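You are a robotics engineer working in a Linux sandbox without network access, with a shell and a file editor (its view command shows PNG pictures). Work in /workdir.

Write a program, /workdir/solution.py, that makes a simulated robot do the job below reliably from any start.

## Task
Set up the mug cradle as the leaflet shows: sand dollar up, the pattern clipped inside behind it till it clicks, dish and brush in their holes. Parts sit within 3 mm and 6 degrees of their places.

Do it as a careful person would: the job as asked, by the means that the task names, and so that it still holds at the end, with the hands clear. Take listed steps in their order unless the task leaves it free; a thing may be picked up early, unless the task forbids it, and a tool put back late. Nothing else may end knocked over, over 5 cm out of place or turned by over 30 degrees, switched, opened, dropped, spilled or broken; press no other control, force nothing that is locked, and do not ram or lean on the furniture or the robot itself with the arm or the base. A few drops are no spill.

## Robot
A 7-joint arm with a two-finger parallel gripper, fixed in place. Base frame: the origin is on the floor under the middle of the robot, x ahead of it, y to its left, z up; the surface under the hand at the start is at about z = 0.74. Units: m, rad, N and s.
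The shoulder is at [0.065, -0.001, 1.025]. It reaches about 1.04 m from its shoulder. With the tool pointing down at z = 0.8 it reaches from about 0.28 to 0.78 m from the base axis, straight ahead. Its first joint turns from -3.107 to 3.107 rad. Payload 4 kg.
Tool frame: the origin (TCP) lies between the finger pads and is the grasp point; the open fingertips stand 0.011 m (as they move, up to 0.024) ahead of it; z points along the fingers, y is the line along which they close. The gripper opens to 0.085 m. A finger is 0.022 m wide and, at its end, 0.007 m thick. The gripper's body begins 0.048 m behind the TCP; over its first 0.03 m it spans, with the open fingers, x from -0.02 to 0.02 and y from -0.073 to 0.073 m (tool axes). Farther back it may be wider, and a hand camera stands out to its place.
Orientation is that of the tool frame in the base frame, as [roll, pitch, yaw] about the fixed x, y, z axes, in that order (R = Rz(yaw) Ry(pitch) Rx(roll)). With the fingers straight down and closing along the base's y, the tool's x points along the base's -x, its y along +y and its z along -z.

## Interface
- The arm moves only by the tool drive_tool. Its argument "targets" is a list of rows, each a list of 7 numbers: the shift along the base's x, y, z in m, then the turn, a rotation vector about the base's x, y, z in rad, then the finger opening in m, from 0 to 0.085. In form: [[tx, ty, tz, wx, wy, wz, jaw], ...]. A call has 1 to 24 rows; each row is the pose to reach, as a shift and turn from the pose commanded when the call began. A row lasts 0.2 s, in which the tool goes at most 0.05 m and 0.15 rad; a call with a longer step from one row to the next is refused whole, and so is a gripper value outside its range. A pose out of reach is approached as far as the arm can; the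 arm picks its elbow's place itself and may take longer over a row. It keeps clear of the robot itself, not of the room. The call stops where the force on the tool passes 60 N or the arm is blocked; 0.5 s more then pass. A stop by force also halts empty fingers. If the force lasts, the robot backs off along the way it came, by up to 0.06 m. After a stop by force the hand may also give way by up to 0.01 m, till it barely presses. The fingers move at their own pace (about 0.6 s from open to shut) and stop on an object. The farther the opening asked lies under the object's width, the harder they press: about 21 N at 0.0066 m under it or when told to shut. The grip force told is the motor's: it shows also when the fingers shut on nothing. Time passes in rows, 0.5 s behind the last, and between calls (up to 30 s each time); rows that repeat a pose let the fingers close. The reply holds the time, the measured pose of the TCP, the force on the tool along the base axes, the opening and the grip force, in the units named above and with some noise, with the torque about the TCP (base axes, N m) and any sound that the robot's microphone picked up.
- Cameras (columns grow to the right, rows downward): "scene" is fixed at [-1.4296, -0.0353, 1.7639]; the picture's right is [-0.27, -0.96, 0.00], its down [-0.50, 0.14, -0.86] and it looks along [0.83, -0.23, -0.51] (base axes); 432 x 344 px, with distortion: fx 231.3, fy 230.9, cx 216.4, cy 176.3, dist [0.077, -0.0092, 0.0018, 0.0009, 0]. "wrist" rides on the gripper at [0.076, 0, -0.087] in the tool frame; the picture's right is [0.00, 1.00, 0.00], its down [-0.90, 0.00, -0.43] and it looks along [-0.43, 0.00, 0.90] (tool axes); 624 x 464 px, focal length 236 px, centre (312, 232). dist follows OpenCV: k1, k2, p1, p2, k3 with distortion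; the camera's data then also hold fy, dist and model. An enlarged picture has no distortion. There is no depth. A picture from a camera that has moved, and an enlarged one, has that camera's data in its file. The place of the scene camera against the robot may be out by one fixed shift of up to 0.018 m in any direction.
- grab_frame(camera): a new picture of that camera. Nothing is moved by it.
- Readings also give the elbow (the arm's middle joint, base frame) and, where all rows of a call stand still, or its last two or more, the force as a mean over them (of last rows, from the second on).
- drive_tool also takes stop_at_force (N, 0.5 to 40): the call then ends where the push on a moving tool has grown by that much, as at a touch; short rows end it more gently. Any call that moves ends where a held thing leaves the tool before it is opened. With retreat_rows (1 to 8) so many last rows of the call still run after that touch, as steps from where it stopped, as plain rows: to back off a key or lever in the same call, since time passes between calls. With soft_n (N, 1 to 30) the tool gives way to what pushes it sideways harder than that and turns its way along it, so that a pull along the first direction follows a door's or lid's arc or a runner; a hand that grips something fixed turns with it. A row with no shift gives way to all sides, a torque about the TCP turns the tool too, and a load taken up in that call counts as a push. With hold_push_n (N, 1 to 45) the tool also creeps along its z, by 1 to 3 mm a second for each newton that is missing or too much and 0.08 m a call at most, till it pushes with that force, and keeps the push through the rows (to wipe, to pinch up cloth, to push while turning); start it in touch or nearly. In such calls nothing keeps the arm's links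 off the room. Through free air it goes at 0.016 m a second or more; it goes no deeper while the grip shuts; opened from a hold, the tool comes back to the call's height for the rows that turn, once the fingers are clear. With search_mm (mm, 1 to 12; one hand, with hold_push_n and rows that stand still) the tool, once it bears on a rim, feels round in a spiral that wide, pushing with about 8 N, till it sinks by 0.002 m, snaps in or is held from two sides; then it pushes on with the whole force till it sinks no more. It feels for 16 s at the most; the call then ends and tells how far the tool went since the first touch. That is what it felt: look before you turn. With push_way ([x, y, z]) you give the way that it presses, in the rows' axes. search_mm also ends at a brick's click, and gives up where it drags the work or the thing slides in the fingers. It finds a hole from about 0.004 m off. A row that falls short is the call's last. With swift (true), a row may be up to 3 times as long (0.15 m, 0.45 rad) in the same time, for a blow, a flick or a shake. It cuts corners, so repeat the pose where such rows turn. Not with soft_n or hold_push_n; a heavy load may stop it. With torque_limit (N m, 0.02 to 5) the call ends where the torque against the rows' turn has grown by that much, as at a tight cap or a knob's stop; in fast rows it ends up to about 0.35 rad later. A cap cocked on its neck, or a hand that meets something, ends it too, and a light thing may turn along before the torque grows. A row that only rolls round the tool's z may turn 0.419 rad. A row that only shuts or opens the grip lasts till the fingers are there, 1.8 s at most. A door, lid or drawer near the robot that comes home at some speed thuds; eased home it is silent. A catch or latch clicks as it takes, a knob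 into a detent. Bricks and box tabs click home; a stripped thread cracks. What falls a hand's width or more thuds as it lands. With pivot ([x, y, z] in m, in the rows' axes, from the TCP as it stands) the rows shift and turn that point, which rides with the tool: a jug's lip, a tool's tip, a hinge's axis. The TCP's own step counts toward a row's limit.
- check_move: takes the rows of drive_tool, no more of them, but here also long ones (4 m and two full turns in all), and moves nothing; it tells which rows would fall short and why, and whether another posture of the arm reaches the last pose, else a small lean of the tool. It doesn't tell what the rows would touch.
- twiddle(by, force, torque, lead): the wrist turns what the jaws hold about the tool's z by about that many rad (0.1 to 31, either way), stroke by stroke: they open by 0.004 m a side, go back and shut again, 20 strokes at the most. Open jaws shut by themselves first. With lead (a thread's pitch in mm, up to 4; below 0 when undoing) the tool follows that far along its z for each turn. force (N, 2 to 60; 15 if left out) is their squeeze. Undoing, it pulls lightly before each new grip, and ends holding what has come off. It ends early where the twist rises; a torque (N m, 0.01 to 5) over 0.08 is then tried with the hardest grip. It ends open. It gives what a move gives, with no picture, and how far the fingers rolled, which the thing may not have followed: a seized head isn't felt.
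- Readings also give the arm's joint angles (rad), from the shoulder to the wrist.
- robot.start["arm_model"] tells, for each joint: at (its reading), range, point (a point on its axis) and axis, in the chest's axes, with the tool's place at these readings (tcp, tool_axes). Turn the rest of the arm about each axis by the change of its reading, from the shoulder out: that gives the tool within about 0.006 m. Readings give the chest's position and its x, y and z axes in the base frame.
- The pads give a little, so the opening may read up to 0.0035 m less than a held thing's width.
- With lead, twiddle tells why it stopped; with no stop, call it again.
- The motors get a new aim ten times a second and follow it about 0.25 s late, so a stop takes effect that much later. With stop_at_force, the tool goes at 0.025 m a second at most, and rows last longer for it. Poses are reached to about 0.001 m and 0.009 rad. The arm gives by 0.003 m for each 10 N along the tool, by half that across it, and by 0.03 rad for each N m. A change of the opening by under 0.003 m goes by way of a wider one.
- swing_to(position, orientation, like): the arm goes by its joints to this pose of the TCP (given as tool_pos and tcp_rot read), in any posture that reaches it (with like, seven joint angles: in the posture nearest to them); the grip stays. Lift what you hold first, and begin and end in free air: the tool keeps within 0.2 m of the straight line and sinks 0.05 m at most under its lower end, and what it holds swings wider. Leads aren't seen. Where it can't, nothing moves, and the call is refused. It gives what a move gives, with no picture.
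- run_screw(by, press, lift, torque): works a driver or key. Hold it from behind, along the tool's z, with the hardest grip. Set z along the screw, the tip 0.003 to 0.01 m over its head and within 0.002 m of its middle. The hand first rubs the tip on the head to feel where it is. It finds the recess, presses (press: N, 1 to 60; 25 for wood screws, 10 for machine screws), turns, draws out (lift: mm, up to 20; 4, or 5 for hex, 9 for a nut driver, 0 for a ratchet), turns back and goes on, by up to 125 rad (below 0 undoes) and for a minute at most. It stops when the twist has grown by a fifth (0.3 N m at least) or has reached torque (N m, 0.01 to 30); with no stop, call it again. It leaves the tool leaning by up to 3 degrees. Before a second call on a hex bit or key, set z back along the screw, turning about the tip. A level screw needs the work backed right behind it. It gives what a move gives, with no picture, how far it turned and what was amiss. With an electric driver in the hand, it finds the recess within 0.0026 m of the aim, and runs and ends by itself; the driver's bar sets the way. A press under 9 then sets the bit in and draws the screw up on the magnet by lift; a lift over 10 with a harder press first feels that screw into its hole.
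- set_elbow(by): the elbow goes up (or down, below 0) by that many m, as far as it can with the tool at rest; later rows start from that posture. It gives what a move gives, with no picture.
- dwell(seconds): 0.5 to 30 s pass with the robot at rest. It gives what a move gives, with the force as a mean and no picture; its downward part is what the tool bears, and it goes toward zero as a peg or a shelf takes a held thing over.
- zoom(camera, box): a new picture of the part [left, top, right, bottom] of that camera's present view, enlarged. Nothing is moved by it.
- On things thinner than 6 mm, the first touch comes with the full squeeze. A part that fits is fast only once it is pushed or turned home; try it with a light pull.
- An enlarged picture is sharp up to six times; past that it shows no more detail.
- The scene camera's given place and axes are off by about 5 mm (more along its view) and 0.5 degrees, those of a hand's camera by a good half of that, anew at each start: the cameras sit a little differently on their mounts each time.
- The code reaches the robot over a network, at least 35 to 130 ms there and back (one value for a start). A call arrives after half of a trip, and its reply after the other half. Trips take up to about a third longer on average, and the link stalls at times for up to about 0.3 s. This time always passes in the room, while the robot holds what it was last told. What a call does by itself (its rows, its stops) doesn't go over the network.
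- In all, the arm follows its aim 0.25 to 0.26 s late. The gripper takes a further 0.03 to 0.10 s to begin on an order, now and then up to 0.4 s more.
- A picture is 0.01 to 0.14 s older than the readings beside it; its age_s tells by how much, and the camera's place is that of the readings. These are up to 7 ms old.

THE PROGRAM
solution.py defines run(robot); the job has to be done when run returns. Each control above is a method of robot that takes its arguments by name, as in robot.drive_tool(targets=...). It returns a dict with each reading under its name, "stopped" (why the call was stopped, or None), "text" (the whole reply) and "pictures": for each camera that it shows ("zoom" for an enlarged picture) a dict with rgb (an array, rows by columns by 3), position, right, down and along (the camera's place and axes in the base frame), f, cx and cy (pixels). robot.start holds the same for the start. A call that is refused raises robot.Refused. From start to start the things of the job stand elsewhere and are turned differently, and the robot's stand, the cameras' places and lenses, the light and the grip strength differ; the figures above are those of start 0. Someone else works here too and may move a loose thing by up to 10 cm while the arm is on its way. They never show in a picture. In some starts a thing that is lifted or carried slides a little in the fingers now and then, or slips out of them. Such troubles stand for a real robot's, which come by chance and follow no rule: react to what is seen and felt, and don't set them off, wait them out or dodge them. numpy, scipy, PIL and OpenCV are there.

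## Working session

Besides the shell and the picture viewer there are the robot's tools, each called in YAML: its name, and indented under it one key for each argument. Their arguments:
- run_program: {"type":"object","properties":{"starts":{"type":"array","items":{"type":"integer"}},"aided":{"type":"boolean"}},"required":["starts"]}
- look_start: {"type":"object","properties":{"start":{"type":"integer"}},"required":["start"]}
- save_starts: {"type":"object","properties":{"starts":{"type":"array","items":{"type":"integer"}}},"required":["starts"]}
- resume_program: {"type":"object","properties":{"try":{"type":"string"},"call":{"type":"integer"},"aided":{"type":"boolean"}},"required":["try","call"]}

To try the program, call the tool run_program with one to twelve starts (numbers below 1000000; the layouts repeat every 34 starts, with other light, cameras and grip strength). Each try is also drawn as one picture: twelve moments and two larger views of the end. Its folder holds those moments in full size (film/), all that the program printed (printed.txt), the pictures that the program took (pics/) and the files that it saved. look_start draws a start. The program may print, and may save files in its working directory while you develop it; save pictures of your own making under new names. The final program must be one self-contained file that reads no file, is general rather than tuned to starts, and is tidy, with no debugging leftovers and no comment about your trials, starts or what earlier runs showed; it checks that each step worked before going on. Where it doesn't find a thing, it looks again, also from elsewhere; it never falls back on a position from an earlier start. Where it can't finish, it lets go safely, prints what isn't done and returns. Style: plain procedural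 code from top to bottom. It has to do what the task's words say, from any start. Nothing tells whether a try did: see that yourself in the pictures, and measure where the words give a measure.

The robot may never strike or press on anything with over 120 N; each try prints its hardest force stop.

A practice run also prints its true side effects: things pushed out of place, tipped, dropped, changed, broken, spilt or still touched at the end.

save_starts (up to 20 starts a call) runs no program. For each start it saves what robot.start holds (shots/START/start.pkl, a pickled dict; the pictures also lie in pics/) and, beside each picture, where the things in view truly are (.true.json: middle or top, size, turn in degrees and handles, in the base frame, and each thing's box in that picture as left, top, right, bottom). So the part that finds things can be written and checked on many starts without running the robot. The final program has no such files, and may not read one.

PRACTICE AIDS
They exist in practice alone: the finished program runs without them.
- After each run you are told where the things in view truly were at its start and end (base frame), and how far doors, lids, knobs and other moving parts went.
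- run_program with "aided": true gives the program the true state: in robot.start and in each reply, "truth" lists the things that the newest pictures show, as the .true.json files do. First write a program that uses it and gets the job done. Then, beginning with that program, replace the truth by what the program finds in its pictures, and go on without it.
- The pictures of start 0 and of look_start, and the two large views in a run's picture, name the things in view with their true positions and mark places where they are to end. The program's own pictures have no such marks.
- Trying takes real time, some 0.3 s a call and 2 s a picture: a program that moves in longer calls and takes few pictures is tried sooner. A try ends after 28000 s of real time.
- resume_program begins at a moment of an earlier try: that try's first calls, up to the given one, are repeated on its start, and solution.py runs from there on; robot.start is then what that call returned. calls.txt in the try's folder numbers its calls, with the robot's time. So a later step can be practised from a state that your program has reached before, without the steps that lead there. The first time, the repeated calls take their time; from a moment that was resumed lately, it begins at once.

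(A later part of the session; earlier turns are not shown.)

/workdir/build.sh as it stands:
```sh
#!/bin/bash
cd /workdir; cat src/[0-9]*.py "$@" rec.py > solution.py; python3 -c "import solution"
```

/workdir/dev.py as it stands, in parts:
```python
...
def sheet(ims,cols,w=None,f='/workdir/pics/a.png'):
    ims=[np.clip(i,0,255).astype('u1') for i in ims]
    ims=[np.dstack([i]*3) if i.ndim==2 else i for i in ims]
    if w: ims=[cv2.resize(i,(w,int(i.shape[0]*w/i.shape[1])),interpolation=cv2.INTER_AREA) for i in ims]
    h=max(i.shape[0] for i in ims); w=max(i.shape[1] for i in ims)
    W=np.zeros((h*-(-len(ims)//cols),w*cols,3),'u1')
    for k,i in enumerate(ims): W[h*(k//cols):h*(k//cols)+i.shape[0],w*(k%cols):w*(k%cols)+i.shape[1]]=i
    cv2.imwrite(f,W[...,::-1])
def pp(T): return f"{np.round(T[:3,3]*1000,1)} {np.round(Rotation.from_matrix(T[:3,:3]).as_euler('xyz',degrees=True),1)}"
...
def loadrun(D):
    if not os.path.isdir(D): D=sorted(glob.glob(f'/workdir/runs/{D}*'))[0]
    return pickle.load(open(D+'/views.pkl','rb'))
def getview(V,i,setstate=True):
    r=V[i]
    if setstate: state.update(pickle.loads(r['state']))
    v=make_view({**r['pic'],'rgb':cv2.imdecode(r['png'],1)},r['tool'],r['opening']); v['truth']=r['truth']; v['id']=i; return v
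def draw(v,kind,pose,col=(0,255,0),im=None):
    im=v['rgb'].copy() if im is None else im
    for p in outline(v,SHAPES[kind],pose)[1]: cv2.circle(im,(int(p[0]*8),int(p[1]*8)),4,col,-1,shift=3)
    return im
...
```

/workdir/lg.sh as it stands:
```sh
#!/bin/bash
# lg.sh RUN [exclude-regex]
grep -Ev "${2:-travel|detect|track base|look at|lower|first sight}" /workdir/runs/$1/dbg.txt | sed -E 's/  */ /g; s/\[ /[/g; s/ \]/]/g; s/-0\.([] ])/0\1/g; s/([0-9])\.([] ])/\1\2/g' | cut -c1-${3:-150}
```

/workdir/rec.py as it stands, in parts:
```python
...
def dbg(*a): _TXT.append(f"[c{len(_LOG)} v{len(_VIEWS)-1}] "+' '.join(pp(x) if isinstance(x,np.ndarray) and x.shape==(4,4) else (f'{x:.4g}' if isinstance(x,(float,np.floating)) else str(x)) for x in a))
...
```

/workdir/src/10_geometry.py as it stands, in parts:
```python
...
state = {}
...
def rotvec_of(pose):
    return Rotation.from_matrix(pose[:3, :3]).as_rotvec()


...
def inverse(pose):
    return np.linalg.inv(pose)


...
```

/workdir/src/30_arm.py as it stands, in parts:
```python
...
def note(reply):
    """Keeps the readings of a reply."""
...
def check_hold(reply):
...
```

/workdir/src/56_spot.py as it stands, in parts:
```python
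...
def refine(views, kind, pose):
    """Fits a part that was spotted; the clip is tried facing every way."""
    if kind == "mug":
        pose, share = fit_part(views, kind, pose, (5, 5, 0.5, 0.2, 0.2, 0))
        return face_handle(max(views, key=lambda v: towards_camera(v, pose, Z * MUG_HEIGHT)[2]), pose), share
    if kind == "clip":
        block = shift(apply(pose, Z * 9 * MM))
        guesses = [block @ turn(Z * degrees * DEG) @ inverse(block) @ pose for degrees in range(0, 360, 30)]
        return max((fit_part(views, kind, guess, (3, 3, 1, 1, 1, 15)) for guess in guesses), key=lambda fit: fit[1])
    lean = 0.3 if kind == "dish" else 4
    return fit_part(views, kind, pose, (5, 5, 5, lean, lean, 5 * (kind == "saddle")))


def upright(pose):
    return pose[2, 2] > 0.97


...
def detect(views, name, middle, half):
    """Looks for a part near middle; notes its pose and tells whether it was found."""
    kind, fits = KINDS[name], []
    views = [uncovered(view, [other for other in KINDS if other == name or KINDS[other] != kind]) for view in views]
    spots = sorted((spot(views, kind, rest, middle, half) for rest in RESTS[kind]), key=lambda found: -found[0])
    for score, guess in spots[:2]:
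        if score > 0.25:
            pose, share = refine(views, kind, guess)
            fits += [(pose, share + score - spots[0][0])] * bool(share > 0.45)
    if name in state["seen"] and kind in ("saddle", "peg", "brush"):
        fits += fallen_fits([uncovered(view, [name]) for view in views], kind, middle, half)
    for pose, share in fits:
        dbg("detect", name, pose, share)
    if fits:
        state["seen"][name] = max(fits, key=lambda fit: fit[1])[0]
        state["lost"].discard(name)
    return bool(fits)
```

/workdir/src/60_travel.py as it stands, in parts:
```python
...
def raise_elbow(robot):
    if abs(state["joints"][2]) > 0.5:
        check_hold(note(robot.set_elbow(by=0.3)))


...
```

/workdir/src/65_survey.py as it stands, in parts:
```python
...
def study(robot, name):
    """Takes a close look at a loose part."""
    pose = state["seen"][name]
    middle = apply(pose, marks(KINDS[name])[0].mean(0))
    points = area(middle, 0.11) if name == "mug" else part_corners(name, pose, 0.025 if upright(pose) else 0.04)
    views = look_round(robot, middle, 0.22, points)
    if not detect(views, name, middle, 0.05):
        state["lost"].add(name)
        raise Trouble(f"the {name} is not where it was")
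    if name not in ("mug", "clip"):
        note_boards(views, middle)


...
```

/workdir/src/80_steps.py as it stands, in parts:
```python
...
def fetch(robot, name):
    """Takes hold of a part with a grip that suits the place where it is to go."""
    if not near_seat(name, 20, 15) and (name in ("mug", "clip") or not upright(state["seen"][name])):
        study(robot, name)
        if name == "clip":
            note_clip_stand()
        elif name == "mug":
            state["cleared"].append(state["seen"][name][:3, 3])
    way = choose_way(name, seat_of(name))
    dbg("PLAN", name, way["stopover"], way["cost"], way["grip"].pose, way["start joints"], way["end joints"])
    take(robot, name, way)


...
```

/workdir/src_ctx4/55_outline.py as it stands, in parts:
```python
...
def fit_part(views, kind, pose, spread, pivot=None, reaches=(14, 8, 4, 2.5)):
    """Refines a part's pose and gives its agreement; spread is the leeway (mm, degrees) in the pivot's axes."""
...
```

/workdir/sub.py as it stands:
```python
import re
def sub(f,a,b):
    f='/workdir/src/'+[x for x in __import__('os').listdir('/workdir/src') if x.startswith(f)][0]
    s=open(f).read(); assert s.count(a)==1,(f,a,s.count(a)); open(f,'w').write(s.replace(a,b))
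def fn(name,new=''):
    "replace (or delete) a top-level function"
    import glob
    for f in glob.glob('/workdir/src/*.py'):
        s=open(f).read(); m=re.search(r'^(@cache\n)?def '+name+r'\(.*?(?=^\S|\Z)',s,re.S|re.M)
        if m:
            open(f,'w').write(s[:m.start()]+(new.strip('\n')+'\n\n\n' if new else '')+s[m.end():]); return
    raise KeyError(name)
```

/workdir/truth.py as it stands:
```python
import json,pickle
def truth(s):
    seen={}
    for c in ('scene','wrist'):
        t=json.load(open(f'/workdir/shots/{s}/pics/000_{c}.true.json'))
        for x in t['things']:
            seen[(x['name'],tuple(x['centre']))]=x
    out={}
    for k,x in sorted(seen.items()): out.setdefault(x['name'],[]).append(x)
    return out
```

View /workdir/runs/033_start3/film.png

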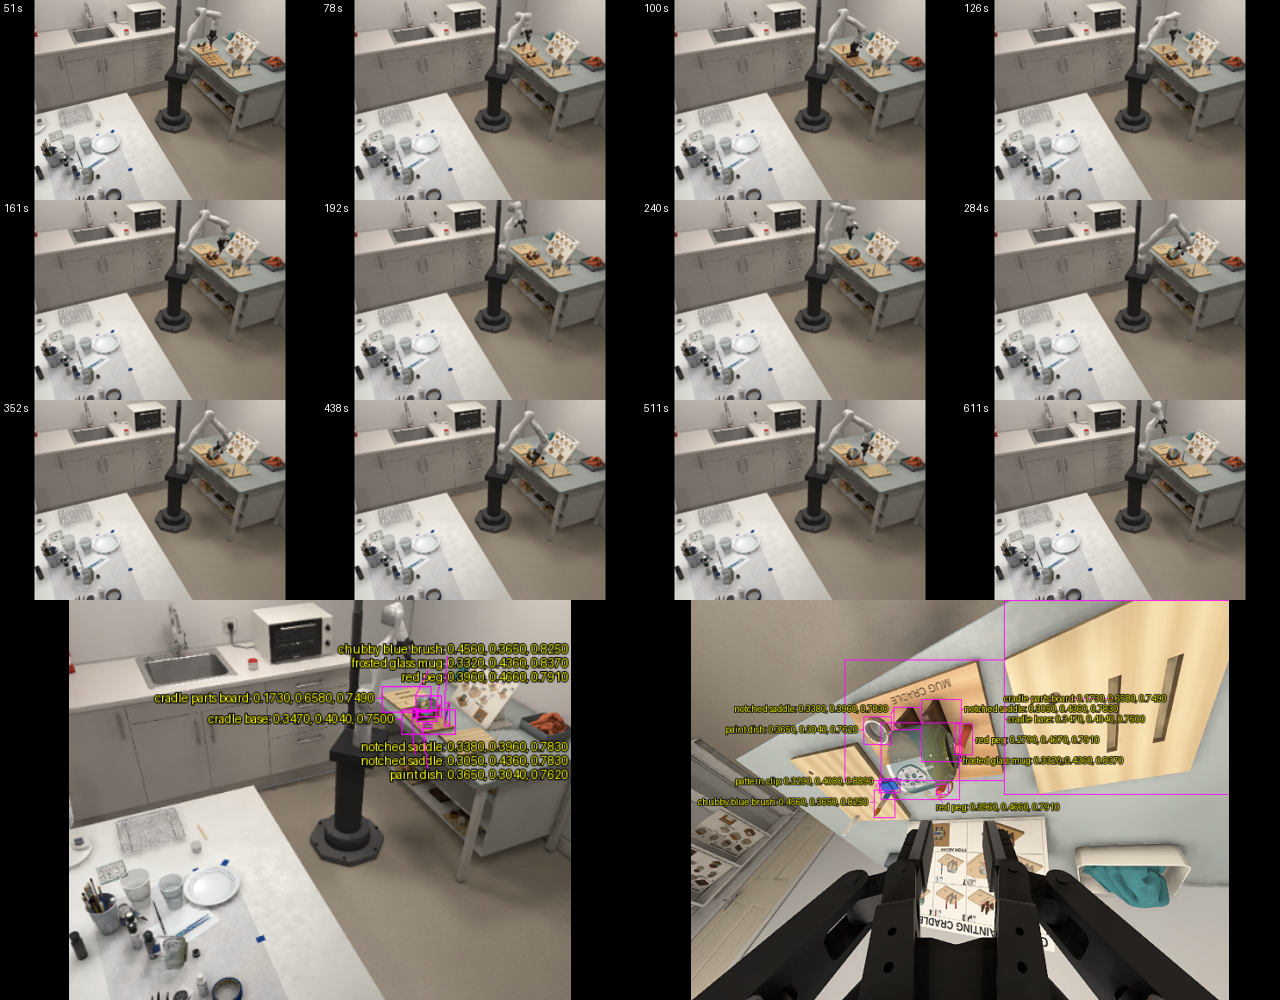

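```bash
cd /workdir && ./lg.sh 033_start3 'travel|track base|inspect (rear|front|foot|hand)' 130 | tail -n +42 | head -90; sed -n 22,25p runs/032_start3/log.txt | cut -c1-260; sed -n 71,74p runs/033_start3/log.txt | cut -c1-260
```

```text
[c120 v33] look at clip [0 0.3 0] [0 0 -0.1] 0.9369
[c123 v34] look at clip [-0.2 -0.4 0] [0 0 0.1] 0.9336
[c125 v34] gripped 0.0161 [-0.08 -0.08 0]
[c130 v36] in hand [-0.2 0.8 -1.1] [0 0.1 0.6] 0.9026
[c131 v37] look at mug [-0.2 -0.2 0] [0.2 -0.1 0] 0.7833
[c133 v38] look at mug [-0.3 0 0.5] [0 -0.1 0] 0.7273
[c135 v39] in hand [0 -0.1 -0.2] [0 0 0.2] 0.9085
[c137 v39] push -0.5 1.5 0.05735 -0.07574 [-0.78 1.57 1.17]
[c138 v39] push 1.37 2.63 2.37 0.05134 [-0.65 1.42 -1.19]
[c139 v39] push 3.925 3.075 4.595 1.992 [-0.69 1.49 -2.49]
[c140 v39] push 5.929 4.071 6.743 3.429 [-0.82 1.32 -4.17]
[c143 v39] PLAN push 0.5518 [0 -26.6 30.8] [-180 -56 90] [0.51 0.48 0.01 1.6 -0.52 1.19 -1.16]
[c145 v40] look at mug [0 0.1 -0.6] [-0.4 0 -0.7] 0.9846
[c146 v41] look at clip [0.1 0.3 2.6] [0 -1.2 0.1] 0.6302
[c149 v41] push 7 9 13.7 6.649 [-1.76 1.51 -2.27]
[c150 v41] push 8.934 10.07 15.64 7.857 [-1.84 1.1 -4.02]
[c151 v41] push 10.71 11.29 17.77 8.367 [-2.68 1.09 -5.74]
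[c152 v41] push 12.86 12.14 20.43 9.844 [-2.96 0.98 -6.68]
[c152 v41] ! ['heard: snap']
[c153 v41] push 14.9 13.1 22.27 11.59 [-3.11 0.72 -7.48]
[c157 v42] look at mug [0 0.1 1.6] [-0.1 0.3 0] 0.9764
[c164 v45] inspect clipped mug [0.1 -0.8 3.2] [0.5 0.3 0.5] 0.9146
[c164 v45] PLAN clipped mug False 1.158 [0 61.4 122.2] [-180 -40 -90] [0.38 0.61 0.01 1.63 -0.76 1.28 -0.88] [0.45 0.55 0 1.62 -0.
[c164 v45] ! ['out of reach, approached as far as the arm can: row 1']
[c168 v46] look at clipped mug [-0.1 0 0.3] [-0.1 0 0] 0.9851
[c171 v47] look at clipped mug [-0.2 0 -0.2] [-0.1 0 0] 0.8929
[c173 v47] gripped 0.0162 [0.08 -0.13 0.32]
[c175 v48] in hand [-0.8 -0.7 0.6] [-0.2 -0.1 -0.7] 0.9333
[c177 v49] in hand [0.2 -0.4 0] [-0.2 -0.1 0] 0.9333
[c179 v50] in hand [0.1 0.1 -0.1] [0.1 0 0] 0.9333
[c182 v50] set down [-1.12 0.03 -0.52] [0.9 -0.2 -1.9]
[c191 v53] inspect clipped mug [0.2 -0.3 -1.8] [0.3 0.1 -0.2] 0.9294
[c191 v53] PLAN clipped mug False 1.18 [0 61.4 122.2] [-180 -40 -90] [0.39 0.61 0.01 1.62 -0.76 1.28 -0.9] [0.45 0.55 0 1.62 -0.76
[c194 v54] look at clipped mug [0 0 -0.1] [-0.1 0 0] 0.9855
[c197 v55] look at clipped mug [-0.1 -0.1 0.2] [0.1 0 0] 0.8947
[c199 v55] gripped 0.016 [-0.03 0.04 0.19]
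[c201 v56] in hand [0.4 -0.7 0.3] [-0.3 -0.1 0.1] 0.9238
[c203 v57] in hand [0.1 -0.2 0.1] [-0.1 -0.1 -0.1] 0.9429
[c205 v58] in hand [-0.1 0.1 0] [0.1 0 0] 0.9429
[c208 v58] set down [0.95 0.65 -0.79] [-0.5 0.3 -1.4]
[c217 v61] inspect clipped mug [0.3 -0.4 0.8] [0.4 0.1 -0.3] 0.9394
[c217 v61] PLAN dish False 0.8885 [0 4.3 35.4] [180 15 90] [0.49 0.77 0 1.36 0.26 1.15 0.96] [0.62 0.61 0.01 1.71 -0.27 0.98 -0.81
[c219 v62] look at dish [-0.7 -0.7 0] [0 0 0] 0.9667
[c222 v63] look at dish [-0.1 -0.3 0] [0 0 0] 0.8833
[c224 v63] gripped 0.0494 [-0.07 -0.08 -0.07]
[c230 v64] tap [1.29 4.58 9.19] [-0.5 -0.7 0]
[c233 v64] tap [0.07 -0.22 -0.71] [-0.3 0.1 0.6]
[c236 v65] look at dish [-0.2 0.9 0] [0 0 0] 0.9917
[c236 v65] PLAN brush False 0.3435 [0 0 104.5] [180 0 90] [0.22 0.65 0 1.24 0.05 1.21 -0.76] [0.74 0.64 0 1.35 0 1.15 -1.1]
[c237 v65] ! ['out of reach, approached as far as the arm can: row 1']
[c239 v66] look at brush [0.8 0.3 0] [0 0 0] 0.4365
[c242 v67] look at brush [0.1 -3.9 0.2] [0 0 0] 0.4837
[c244 v67] gripped 0.0122 [0.25 -0.03 -0.09]
[c250 v68] tap [-0.09 5.34 10.56] [-0.2 -0.7 0.7]
[c253 v68] tap [0.1 -0.06 9.6] [-0.2 -0.3 0.7]
[c256 v68] tap [-1.17 1.09 9.6] [-0.2 0.3 0.4]
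[c259 v68] tap [1.04 -1.92 9.9] [-0.4 0.6 -0.1]
[c262 v68] tap [1.17 -0.29 9.9] [0.2 0.3 1.5]
[c265 v68] tap [-1.11 -0.57 9.7] [1 -0.2 0.5]
[c268 v68] tap [2.38 1.45 10] [-0.1 0.9 0]
[c271 v68] tap [-2.17 -0.08 9.6] [0.3 0.4 0.3]
[c274 v68] tap [1.91 -0.44 9.8] [-0.9 -0.3 -0.6]
[c277 v68] tap [-0.31 -0.12 9.5] [0.2 -0.1 0.2]
[c280 v68] tap [0.85 0.7 9.6] [0.6 0.3 -0.5]
[c283 v68] tap [3.43 0.64 9.8] [0.8 -0.2 0.2]
[c286 v68] tap [-3.13 -0.37 9.6] [0.3 0 0.4]
[c289 v68] tap [2.77 0.14 9.9] [0.6 0.1 0.5]
[c292 v68] tap [-1.11 -0.36 9.7] [-0.6 0.5 0.1]
[c295 v68] tap [-3.74 -0.94 9.3] [0.1 0.6 0.8]
[c298 v68] tap [5.2 1.29 10] [-0.9 -0.5 0.5]
[c301 v68] tap [-4.78 -0.26 -0.1] [0.4 -0.2 0.4]
[c310 v71] inspect clipped mug [0.4 -0.5 0.9] [0.3 0 -0.5] 0.9404
[c310 v71] inspect dish [0.6 0.2 -0.1] [0.3 0 0] 1
[c310 v71] inspect brush [0.4 2.9 -0.2] [1.6 0 0] 0.08468
[c310 v71] ! ['out of reach, approached as far as the arm can: row 1']
[c317 v74] detect brush [454.6 366.5 750.8] [5 11.3 0.5] 0.7755
[c317 v74] PLAN brush False 0.4199 [0 0 104.5] [180 0 90] [0.61 0.72 0 1.13 -0.19 1.41 -0.74] [0.74 0.64 0 1.35 0 1.15 -1.1]
[c319 v75] look at brush [0.2 0.4 0.1] [0 0 0] 0.568
[c322 v76] look at brush [-0.5 -3 -0.7] [0 0 0] 0.8081
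[c324 v76] gripped 0.0122 [0.1 0 0.22]
[c326 v76] ! ['out of reach, approached as far as the arm can: row 1']
[c331 v77] tap [0.46 3.72 9.24] [-0.1 -0.7 0.3]
[c334 v77] tap [0.4 0.16 9.34] [0.1 0.6 0]
[c337 v77] tap [0.21 0.09 9.24] [-0.3 -0.3 1]
[c340 v77] tap [-0.89 0.74 9.54] [0.2 -0.5 1]
[c343 v77] tap [-1.48 -1.09 9.34] [0 -0.5 0.9]
[c346 v77] tap [1.76 0.25 -0.46] [-0.6 -0.1 0.6]
[c355 v80] inspect clipped mug [0.4 -0.7 1.2] [0.4 0 -0.6] 0.9474
[c355 v80] inspect dish [1.1 0.2 -0.5] [0.2 0.3 0] 1
[c355 v80] inspect brush [0.2 0.1 -0.5] [0 0.4 0] 0.7575
22 drive 9  t111.9 p[0.2895, 0.3618, 0.8513] F[0.0, 0.8, -0.3] M[-0.02, 0.02, -0.01] o0.0676 g38.4 q[ 1.3  0.4  0.4  2.1 -0.5  0.4  0.5]   deliver/carry/lift/drive
23 drive 24  t117.3 p[0.2791, 0.3793, 0.9582] F[-0.4, -0.1, -0.5] M[0.01, 0.06, 0.06] o0.0676 g38.4 q[ 0.9  0.5  0.6  2.1 -1.3  1.4 -0.2]   carry/come_over/travel/drive
24 drive 12  t120.3 p[0.3992, 0.3636, 0.9417] F[-0.8, -0.7, -0.9] M[-0.02, -0.03, 0.03] o0.0676 g38.4 q[ 0.6  0.8  0.6  2.2 -1.8  1.7 -0.3]  ['mean force: [0.23, 0.22, -0.62]'] carry/come_over/travel/drive
25 set_e 0 {'by': 0.3} t121.6 p[0.3995, 0.364, 0.9421] F[-0.4, 0.2, -1.3] M[0.01, 0.03, -0.01] o0.0676 g38.5 q[ 0.4  0.8  0.3  2.2 -1.7  1.5 -0.2]  ['out of reach, approached as far as the arm can: row 1'] deliver/carry/come_over/raise_elbow
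71 drive 16  t181.3 p[0.3212, 0.3522, 1.0498] F[0.6, 0.2, 0.8] M[0.0, 0.01, 0.02] o0.0369 g0.2 q[ 1.2  0.2  0.6  1.8 -0.6  1.1 -1.1]  ['mean force: [0.02, 0.19, -0.17]'] look_round/look_from/travel/drive
72 zoom 0 {'camera': 'wrist', 'box': [201, 0, 506, 227]}  install/inspect/look_round/snap
73 set_e 0 {'by': 0.3} t182.4 p[0.3213, 0.3523, 1.0496] F[-0.3, -0.3, -0.4] M[-0.02, -0.03, -0.01] o0.0369 g0.0 q[ 1.2  0.2  0.6  1.8 -0.6  1.1 -1.1]  ['out of reach, approached as far as the arm can: row 1'] look_round/look_from/travel/raise_elbow
74 drive 15  t185.9 p[0.2604, 0.4484, 1.0063] F[-1.0, 0.3, -1.1] M[0.02, -0.02, -0.01] o0.0369 g0.1 q[ 1.4  0.4  0.4  1.5 -0.1  1.2 -0.4]  ['mean force: [0.03, -0.26, -0.08]'] look_round/look_from/travel/drive
```

```bash
cd /workdir && cat > t2.py <<'E'
from dev import *
V=loadrun('033_start3'); ims=[]
for i in (66,67,68,70):
    v=getview(V,i); P=state['seen'].get('brush'); P=v['tool']@state['grip'] if P is None else P
    print(i,pp(P),[(x['centre'],x['foot_top_z'],x['tilt']) for x in v['truth'] if 'brush' in x['name']])
    ims.append(draw(v,'brush',P))
sheet(ims,4,390)
E
python3 t2.py
```

```text
66 [618.5 108.2 746.5] [-1.9 -2.6  0. ] [([0.611, 0.112, 0.821], [0.746, 0.896], 0)]
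67 [618.5 108.2 746.5] [-1.9 -2.6  0. ] [([0.611, 0.112, 0.821], [0.746, 0.896], 0)]
68 [456.  365.1 819.2] [   0.1   -0.2 -110.5] [([0.456, 0.366, 0.894], [0.819, 0.969], 3)]
70 [456.4 366.1 749.9] [  -0.     0.  -110.6] [([0.469, 0.36, 0.824], [0.749, 0.899], 12)]
```

View /workdir/pics/a.png

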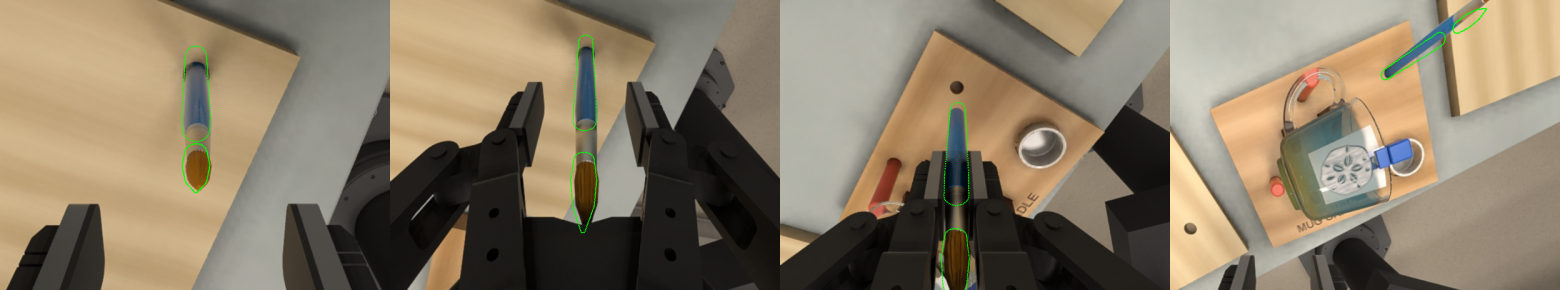

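```bash
cd /workdir && cat > e.py <<'E'
from sub import *
sub('56','''    lean = 0.3 if kind == "dish" else 4
    return fit_part(views, kind, pose, (5, 5, 5, lean, lean, 5 * (kind == "saddle")))
''','''    straight, leaning = (fit_part(views, kind, pose, (5, 5, 5, lean, lean, 5 * (kind == "saddle"))) for lean in (0, 5))
    return leaning if leaning[1] > straight[1] + 0.12 else straight
''')
sub('60','if abs(state["joints"][2]) > 0.5:','if abs(state["joints"][2] * np.sin(state["joints"][1])) > 0.4:')
sub('80','(name in ("mug", "clip") or not upright','(name in ("mug", "clip", "brush") or not upright')
sub('65','''    if name not in ("mug", "clip"):
        note_boards''','''    if not upright(state["seen"][name]):
        note_boards''')
E
python3 e.py; cat > drop.py <<'E'

# practice harness: lets parts go in mid carry
DROP=['rear saddle','front saddle','foot peg','handle peg']; LAST=4
_drive=drive; _steps=steps; _rng=[None]
def drive(robot,poses,**o):
    import traceback
    n=state['held']
    if n in DROP and traceback.extract_stack()[-2].name=='travel':
        if _rng[0] is None: _rng[0]=np.random.default_rng(int(abs(state['eye'][0,3])*1e9))
        DROP.remove(n); poses=poses[:24]; k=max(1,int(len(poses)*_rng[0].uniform(0.15,0.75))); aim=state['aim']; poses=poses[:k+4]
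        rows=[np.r_[p[:3,3]-aim[:3,3],rotvec_of(p@inverse(aim)),0 if i<k else state['opening']+0.006].tolist() for i,p in enumerate(poses)]
        r=note(robot.drive_tool(targets=rows)); state['aim']=poses[-1]; dbg('DROP',n,state['tool'])
        check_hold({**r,'opening':0})
    return _drive(robot,poses,**o)
def steps(): return _steps()[:LAST]
E
./build.sh drop.py
```

```text
(no output)
```

run_program:
  starts: [14,15,17]
  aided: true

```text
start 14: the program ran to its end; ended at 352 s after 186 calls; force stops 0; side effects: none; picture: runs/034_start14/film.png
truly, at the start (base frame, m): cradle base middle [0.352, 0.38, 0.75], turned -45.0 degrees; notched saddle middle [0.048, 0.658, 0.779], turned -52.0 degrees; red peg middle [0.084, 0.515, 0.787], turned -52.0 degrees; notched saddle middle [0.085, 0.611, 0.779], turned -52.0 degrees; red peg middle [0.178, 0.588, 0.787], turned -52.0 degrees; frosted glass mug middle [0.516, 0.189, 0.805], turned -25.0 degrees; paint dish middle [0.477, 0.081, 0.77], turned -45.0 degrees; chubby blue brush middle [0.545, 0.021, 0.821], turned -45.0 degrees; pattern clip middle [0.67, 0.168, 0.816], turned -45.0 degrees; cradle parts board middle [0.091, 0.603, 0.749], turned -52.0 degrees
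truly, at the end (base frame, m): cradle base middle [0.352, 0.38, 0.75], turned -45.0 degrees; notched saddle middle [0.344, 0.372, 0.783], turned -45.0 degrees; red peg middle [0.395, 0.447, 0.791], turned -120.0 degrees; notched saddle middle [0.307, 0.409, 0.783], turned 135.0 degrees; red peg middle [0.279, 0.437, 0.791], turned -51.0 degrees; frosted glass mug middle [0.516, 0.189, 0.805], turned -25.0 degrees; paint dish middle [0.477, 0.081, 0.77], turned -45.0 degrees; chubby blue brush middle [0.545, 0.021, 0.821], turned -45.0 degrees; pattern clip middle [0.67, 0.168, 0.816], turned -45.0 degrees; cradle parts board middle [0.091, 0.603, 0.749], turned -52.0 degrees; leaflet middle [0.529, 0.581, 0.873], turned -45.0 degrees
not done: []

start 15: the program ran to its end; ended at 314 s after 103 calls; force stops 0; side effects: none; picture: runs/034_start15/film.png
truly, at the start (base frame, m): cradle base middle [0.352, 0.38, 0.75], turned -45.0 degrees; notched saddle middle [0.072, 0.62, 0.779], turned -49.0 degrees; red peg middle [0.116, 0.479, 0.787], turned -49.0 degrees; notched saddle middle [0.112, 0.575, 0.779], turned -49.0 degrees; red peg middle [0.206, 0.558, 0.787], turned -49.0 degrees; frosted glass mug middle [0.551, 0.221, 0.805], turned -35.0 degrees; paint dish middle [0.494, 0.122, 0.77], turned -55.0 degrees; chubby blue brush middle [0.55, 0.051, 0.821], turned -55.0 degrees; pattern clip middle [0.699, 0.173, 0.816], turned -55.0 degrees; cradle parts board middle [0.118, 0.567, 0.749], turned -49.0 degrees
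truly, at the end (base frame, m): cradle base middle [0.352, 0.38, 0.75], turned -45.0 degrees; notched saddle middle [0.265, 0.444, 0.766], turned 143.0 degrees; red peg middle [0.116, 0.479, 0.787], turned -49.0 degrees; notched saddle middle [0.307, 0.409, 0.783], turned 135.0 degrees; red peg middle [0.206, 0.558, 0.787], turned -49.0 degrees; frosted glass mug middle [0.551, 0.221, 0.805], turned -35.0 degrees; paint dish middle [0.494, 0.122, 0.77], turned -55.0 degrees; chubby blue brush middle [0.55, 0.051, 0.821], turned -55.0 degrees; pattern clip middle [0.699, 0.173, 0.816], turned -55.0 degrees; cradle parts board middle [0.118, 0.567, 0.749], turned -49.0 degrees; leaflet middle [0.556, 0.599, 0.873], turned -46.0 degrees
not done: ['front saddle', 'foot peg', 'handle peg']

start 17: the program ran to its end; ended at 381 s after 164 calls; force stops 0; side effects: none; picture: runs/034_start17/film.png
truly, at the start (base frame, m): cradle base middle [0.352, 0.522, 0.75], turned -45.0 degrees; notched saddle middle [0.075, 0.747, 0.779], turned -42.0 degrees; red peg middle [0.135, 0.612, 0.787], turned -42.0 degrees; notched saddle middle [0.12, 0.707, 0.779], turned -42.0 degrees; red peg middle [0.216, 0.701, 0.787], turned -42.0 degrees; frosted glass mug middle [0.527, 0.345, 0.805], turned -24.0 degrees; paint dish middle [0.49, 0.237, 0.77], turned -44.0 degrees; chubby blue brush middle [0.558, 0.178, 0.821], turned -44.0 degrees; pattern clip middle [0.682, 0.325, 0.816], turned -44.0 degrees; mug board middle [0.553, 0.301, 0.789], turned -44.0 degrees
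truly, at the end (base frame, m): cradle base middle [0.352, 0.522, 0.75], turned -45.0 degrees; notched saddle middle [0.057, 0.754, 0.764], turned 43.0 degrees; red peg middle [0.135, 0.612, 0.787], turned -42.0 degrees; notched saddle middle [0.306, 0.55, 0.783], turned -45.0 degrees; red peg middle [0.216, 0.701, 0.787], turned -42.0 degrees; frosted glass mug middle [0.527, 0.345, 0.805], turned -24.0 degrees; paint dish middle [0.49, 0.237, 0.77], turned -44.0 degrees; chubby blue brush middle [0.558, 0.178, 0.821], turned -44.0 degrees; pattern clip middle [0.682, 0.325, 0.816], turned -44.0 degrees; cradle parts board middle [0.127, 0.7, 0.749], turned -42.0 degrees
not done: ['front saddle', 'foot peg', 'handle peg']
```

```bash
cd /workdir && sed -i 's/^    for pose, share in fits:$/    for pose, share in sorted(fits, key=lambda f: -f[1])[:1]:/' src/56_spot.py; for s in 14 15 17; do echo == $s; ./lg.sh 034_start$s 'travel|track|look at|first|inspect|^\[c[0-9]+ v9\]|base' 125 | awk '!($3=="detect" && $1==p){print} {p=$1}' | sed 's/ \[[-0-9. ]*$//' ; done | grep -v "tap" | cut -c1-110 | head -120
```

```text
== 14
[c20 v12] detect rear saddle [85.4 610.5 746.1] [0 0 127.7] 0.9783
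[c20 v12] PLAN rear saddle False 1.02 [0 -28.6 45.3] [180 15 90] [1.47 0.97 0 0.93 -0.19 1.43 -0.76]
[c27 v14] gripped 0.0122 [0 -0.18 0.02]
[c28 v14] ! ['heard: thud']
[c29 v14] DROP rear saddle [167.7 535.2 942.9] [179.9 14.3 40.2]
[c29 v14] TROUBLE the rear saddle slipped out of the fingers
[c36 v17] detect rear saddle [73.8 592.2 756.7] [0 0 121.6] 0.8836
[c36 v17] PLAN rear saddle False 1.039 [0 -30 45.5] [180 0 90] [1.5 0.86 0 1.1 0 1.18 2.19] [1.04 0.54 0 1.77 
[c43 v19] gripped 0.0121 [0.09 -0.01 -0.02]
[c56 v21] PLAN front saddle False 1.358 [0 -28.6 45.3] [180 15 90] [1.53 1.12 0 0.6 -0.2 1.59 -0.86]
[c63 v23] gripped 0.0123 [-0.22 -0.17 0.3]
[c64 v23] ! ['heard: thud']
[c65 v23] DROP front saddle [305.4 414.2 940.6] [-179.8 14.2 42]
[c65 v23] TROUBLE the front saddle slipped out of the fingers
[c72 v26] detect front saddle [232 487.5 738.7] [0 0 138.5] 0.9727
[c72 v26] PLAN front saddle False 1.203 [0 -28.6 45.3] [180 15 90] [1.19 0.79 0 1.34 -0.09 1.26 -0.31]
[c79 v28] gripped 0.0121 [0.08 0 0.48]
[c91 v30] PLAN foot peg False 0.4104 [0 0 70] [180 0 90] [1.37 0.82 0 1.13 0 1.19 -0.15] [1.1 0.58 0 1.59 0 0.
[c98 v32] gripped 0.0154 [-0.29 0.24 0.19]
[c100 v32] DROP foot peg [279.1 437.9 890.4] [-180 -0.4 45.1]
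[c100 v32] TROUBLE the foot peg slipped out of the fingers
[c106 v35] detect foot peg [241.2 499 746.8] [-70.7 0 46] 0.8357
[c112 v38] detect foot peg [241.5 498.7 745.8] [70.8 0 -134] 0.8427
[c112 v38] PLAN foot peg False 4.849 [0 -19 77.2] [-180 45 -90] [1.51 0.98 0 0.99 0.34 1.48 -2.36]
[c113 v38] ! ['out of reach, approached as far as the arm can: row 1']
[c120 v40] gripped 0.0157 [0.09 -0.05 0]
[c124 v42] in hand [-0.5 -0.8 -1.8] [-2.9 0.5 -0.3] 0.8144
[c126 v43] in hand [0 0 0] [0.1 0.1 -0.2] 0.8542
[c128 v44] in hand [0 0 0.1] [0.3 0.1 -0.1] 0.8854
[c146 v45] PLAN handle peg False 0.5675 [0 0 70] [180 0 90] [1.52 0.63 0 1.5 0 1.01 0.05] [0.92 0.72 0 1.31 0 
[c153 v47] gripped 0.0157 [-0.09 -0.22 0.01]
[c154 v47] ! ['heard: thud']
[c155 v47] DROP handle peg [226.5 509.8 938.1] [179.9 1.1 69.6]
[c155 v47] TROUBLE the handle peg slipped out of the fingers
[c161 v50] detect handle peg [121.5 518 758] [0 0 0] 0.9564
[c161 v50] PLAN handle peg False 0.6359 [0 0 70] [180 0 90] [1.45 0.63 0 1.46 0 1.05 0.12] [0.92 0.72 0 1.31 0
[c168 v52] gripped 0.0158 [0.17 -0.06 0.06]
== 15
[c13 v8] ! ['out of reach, approached as far as the arm can: row 1']
[c17 v10] detect rear saddle [111.5 575.5 745.2] [0 0 131.4] 0.9976
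[c17 v10] PLAN rear saddle False 0.9498 [0 -28.6 45.3] [180 15 90] [1.42 0.9 0 1.09 -0.17 1.36 -0.65]
[c24 v12] gripped 0.012 [0.1 0.01 1.39]
[c26 v12] DROP rear saddle [171.9 511.6 941.1] [-179.8 14.8 42.8]
[c26 v12] TROUBLE the rear saddle slipped out of the fingers
[c29 v13] ! ['out of reach, approached as far as the arm can: row 1']
[c34 v15] detect rear saddle [97.2 558.5 757] [0 0 127.3] 0.9573
[c34 v15] PLAN rear saddle False 1.124 [0 -28.6 45.3] [180 15 90] [1.57 0.69 -0.01 1.48 0.29 0.83 2.03]
[c42 v17] gripped 0.0123 [0.25 0.29 0.27]
[c55 v19] PLAN front saddle False 1.128 [0 -28.6 45.3] [180 15 90] [1.49 1 0 0.86 -0.18 1.47 -0.73]
[c62 v21] gripped 0.0121 [0.05 -0.3 -0.04]
[c63 v21] ! ['heard: thud']
[c64 v21] DROP front saddle [324.1 354.5 898.4] [180 15.2 44.6]
[c64 v21] TROUBLE the front saddle slipped out of the fingers
[c71 v24] detect front saddle [288.1 420.1 766.4] [-176.1 88.8 -42.1] 0.8675
[c77 v27] detect front saddle [287.5 419.9 765.8] [-143.8 89.5 -9.8] 0.7018
[c77 v27] TROUBLE the front saddle cannot be gripped as it lies
[c83 v30] detect front saddle [287.9 419.7 765.6] [-144 89.3 -10.1] 0.7246
[c83 v30] TROUBLE the front saddle cannot be gripped as it lies
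[c90 v33] detect front saddle [288 419.3 766.6] [-172.7 89 -38.8] 0.6504
[c90 v33] TROUBLE the front saddle cannot be gripped as it lies
[c96 v36] detect front saddle [287.9 419.4 765.9] [160.9 -89.3 152.9] 0.7243
[c96 v36] TROUBLE the front saddle cannot be gripped as it lies
[c103 v39] detect front saddle [287.7 419.4 766.2] [-176.5 89.2 -42.6] 0.7552
[c103 v39] TROUBLE the front saddle cannot be gripped as it lies
== 17
[c13 v8] ! ['out of reach, approached as far as the arm can: row 1']
[c17 v10] detect rear saddle [119.5 707.8 743.8] [0 0 137.8] 0.9497
[c17 v10] PLAN rear saddle False 1.746 [0 28.6 45.3] [-180 -15 90] [1.53 1.05 0 0.76 0.19 1.13 -0.76]
[c24 v12] gripped 0.0121 [0.19 0.09 -0.11]
[c25 v12] ! ['heard: thud']
[c26 v12] DROP rear saddle [314.6 592.7 939.6] [-179.9 -15.4 45.4]
[c26 v12] TROUBLE the rear saddle slipped out of the fingers
[c32 v15] detect rear saddle [236.7 676.9 757] [0 0 142.5] 0.9918
[c32 v15] PLAN rear saddle False 0.8898 [0 -31.4 45.3] [-180 -15 90] [1.38 0.84 0 1.17 0.15 0.9 -0.55]
[c32 v15] ! ['out of reach, approached as far as the arm can: row 1']
[c40 v17] gripped 0.0121 [-0.15 0.02 0.03]
[c52 v19] PLAN front saddle False 2.296 [0 -28.6 45.3] [180 15 90] [1.6 1.22 0 0.38 0.18 1.35 2.36]
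[c60 v21] gripped 0.0119 [-0.01 -0.06 0.12]
[c61 v21] ! ['heard: thud']
[c62 v21] DROP front saddle [160.1 691.4 932.6] [176.8 8.8 -171.5]
[c62 v21] TROUBLE the front saddle slipped out of the fingers
[c69 v24] detect front saddle [124.6 713.9 764.2] [176.5 -88.2 119.2] 0.7795
[c75 v27] detect front saddle [124.7 713.9 764] [-176.8 -89 112.6] 0.7392
[c75 v27] PLAN front saddle True 10.8 [22.3 -6 12.5] [-90 0 60] [1.7 1.07 -0.01 0.84 0.56 1.14 -1.46]
[c82 v29] gripped 0.0233 [0.2 -0.22 2.25]
[c82 v29] ! ['stopped in row 8: the held thing left the tool; the commanded pose is now the measured one']
[c83 v29] TROUBLE the front saddle slipped out of the fingers
[c89 v32] detect front saddle [117.5 716.7 764] [166.7 88.8 -71.2] 0.7965
[c95 v35] detect front saddle [117.6 717.1 763.6] [159.9 89.2 -77.9] 0.7519
[c95 v35] PLAN front saddle True 10.99 [22.3 -6 12.5] [-90 0 60] [1.7 1.03 -0.01 0.93 0.56 1.04 -1.39]
[c102 v37] gripped 0.0242 [0.55 0.12 1.82]
[c102 v37] ! ['stopped in row 8: the held thing left the tool; the commanded pose is now the measured one']
[c103 v37] TROUBLE the front saddle slipped out of the fingers
[c109 v40] detect front saddle [103.2 727.3 758.5] [0 0 124.1] 0.4857
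[c115 v43] detect front saddle [106.8 720.8 764.5] [178.8 -88 125] 0.713
[c115 v43] PLAN front saddle True 11.35 [22.3 -6 12.5] [-90 0 60] [1.72 1.05 -0.01 0.89 0.57 1.07 -1.36]
[c122 v45] gripped 0.022 [-0.16 0.81 1.96]
[c122 v45] ! ['stopped in row 8: the held thing left the tool; the commanded pose is now the measured one']
[c123 v45] TROUBLE the front saddle slipped out of the fingers
[c123 v45] ! ['out of reach, approached as far as the arm can: row 1']
[c130 v48] detect front saddle [92.6 731.1 759.2] [0 0 127.4] 0.4538
[c136 v51] detect front saddle [96.9 725.2 763.6] [178 -88.7 129] 0.7646
[c136 v51] PLAN front saddle True 11.47 [22.3 -6 12.5] [-90 0 60] [1.72 1.03 -0.01 0.92 0.57 1.02 -1.34]
[c143 v53] gripped 0.0236 [0.16 -0.14 1.68]
[c143 v53] ! ['stopped in row 8: the held thing left the tool; the commanded pose is now the measured one']
[c144 v53] TROUBLE the front saddle slipped out of the fingers
[c150 v56] detect front saddle [89.3 731.2 764.7] [-177.6 -88.2 134] 0.8263
[c156 v59] detect front saddle [89.1 731.2 763.5] [176.9 -89.3 139.5] 0.8103
[c156 v59] PLAN front saddle True 11.12 [22.3 -6 12.5] [-90 0 60] [1.71 0.98 -0.01 1.04 0.57 0.88 -1.22]
[c163 v61] gripped 0.0242 [0.33 0.24 1.97]
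[c163 v61] ! ['stopped in row 8: the held thing left the tool; the commanded pose is now the measured one']
[c164 v61] TROUBLE the front saddle slipped out of the fingers
```

```bash
cd /workdir && sed -n 79,84p runs/034_start17/log.txt | cut -c1-170; cat > t2.py <<'E'
from dev import *
ims=[]
for R,i in (('034_start15',23),('034_start15',26),('034_start17',23),('034_start17',29)):
    V=loadrun(R); ims.append(getview(V,i)['rgb'])
sheet(ims,2,560)
E
python3 t2.py
```

```text
79 drive 6 {'stop_at_force': 5} t162.2 p[0.1148, 0.7221, 0.786] F[0.6, -0.8, -0.4] M[0.03, -0.04, 0.0] o0.045 g0.0 q[ 1.8  1.2  0.4  0.9  0.2  1.  -1.3]   feel/move/drive
80 zoom 0 {'camera': 'wrist', 'box': [51, 138, 479, 456]}  take/close_in/look_at_part/snap
81 drive 1  t163.2 p[0.1141, 0.7247, 0.7865] F[-0.5, 0.7, 0.0] M[0.0, 0.03, -0.02] o0.045 g0.0 q[ 1.8  1.2  0.4  0.9  0.2  1.  -1.3]   close_in/move/drive/drive
82 drive 2  t164.5 p[0.1148, 0.725, 0.7883] F[0.7, -0.8, 4.0] M[0.2, 0.04, -0.06] o0.0233 g20.3 q[ 1.8  1.2  0.4  0.9  0.2  1.  -1.3]  ['mean force: [0.2, -0.22, 2.25]'] 
83 drive 8  t166.7 p[0.1142, 0.7243, 0.8328] F[-0.1, 0.4, 1.5] M[-0.09, 0.09, 0.0] o0.0004 g16.0 q[ 1.8  1.1  0.4  0.9  0.2  1.  -1.3] stopped in row 8: the held thing le
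84 drive 24  t173.4 p[0.013, 0.6305, 1.0546] F[-0.2, 0.7, 0.6] M[0.0, -0.01, 0.01] o0.0004 g16.4 q[ 1.8  0.7 -0.2  1.   0.6  1.4  1.1]  ['mean force: [0.07, -0.11, 0.05]'
```

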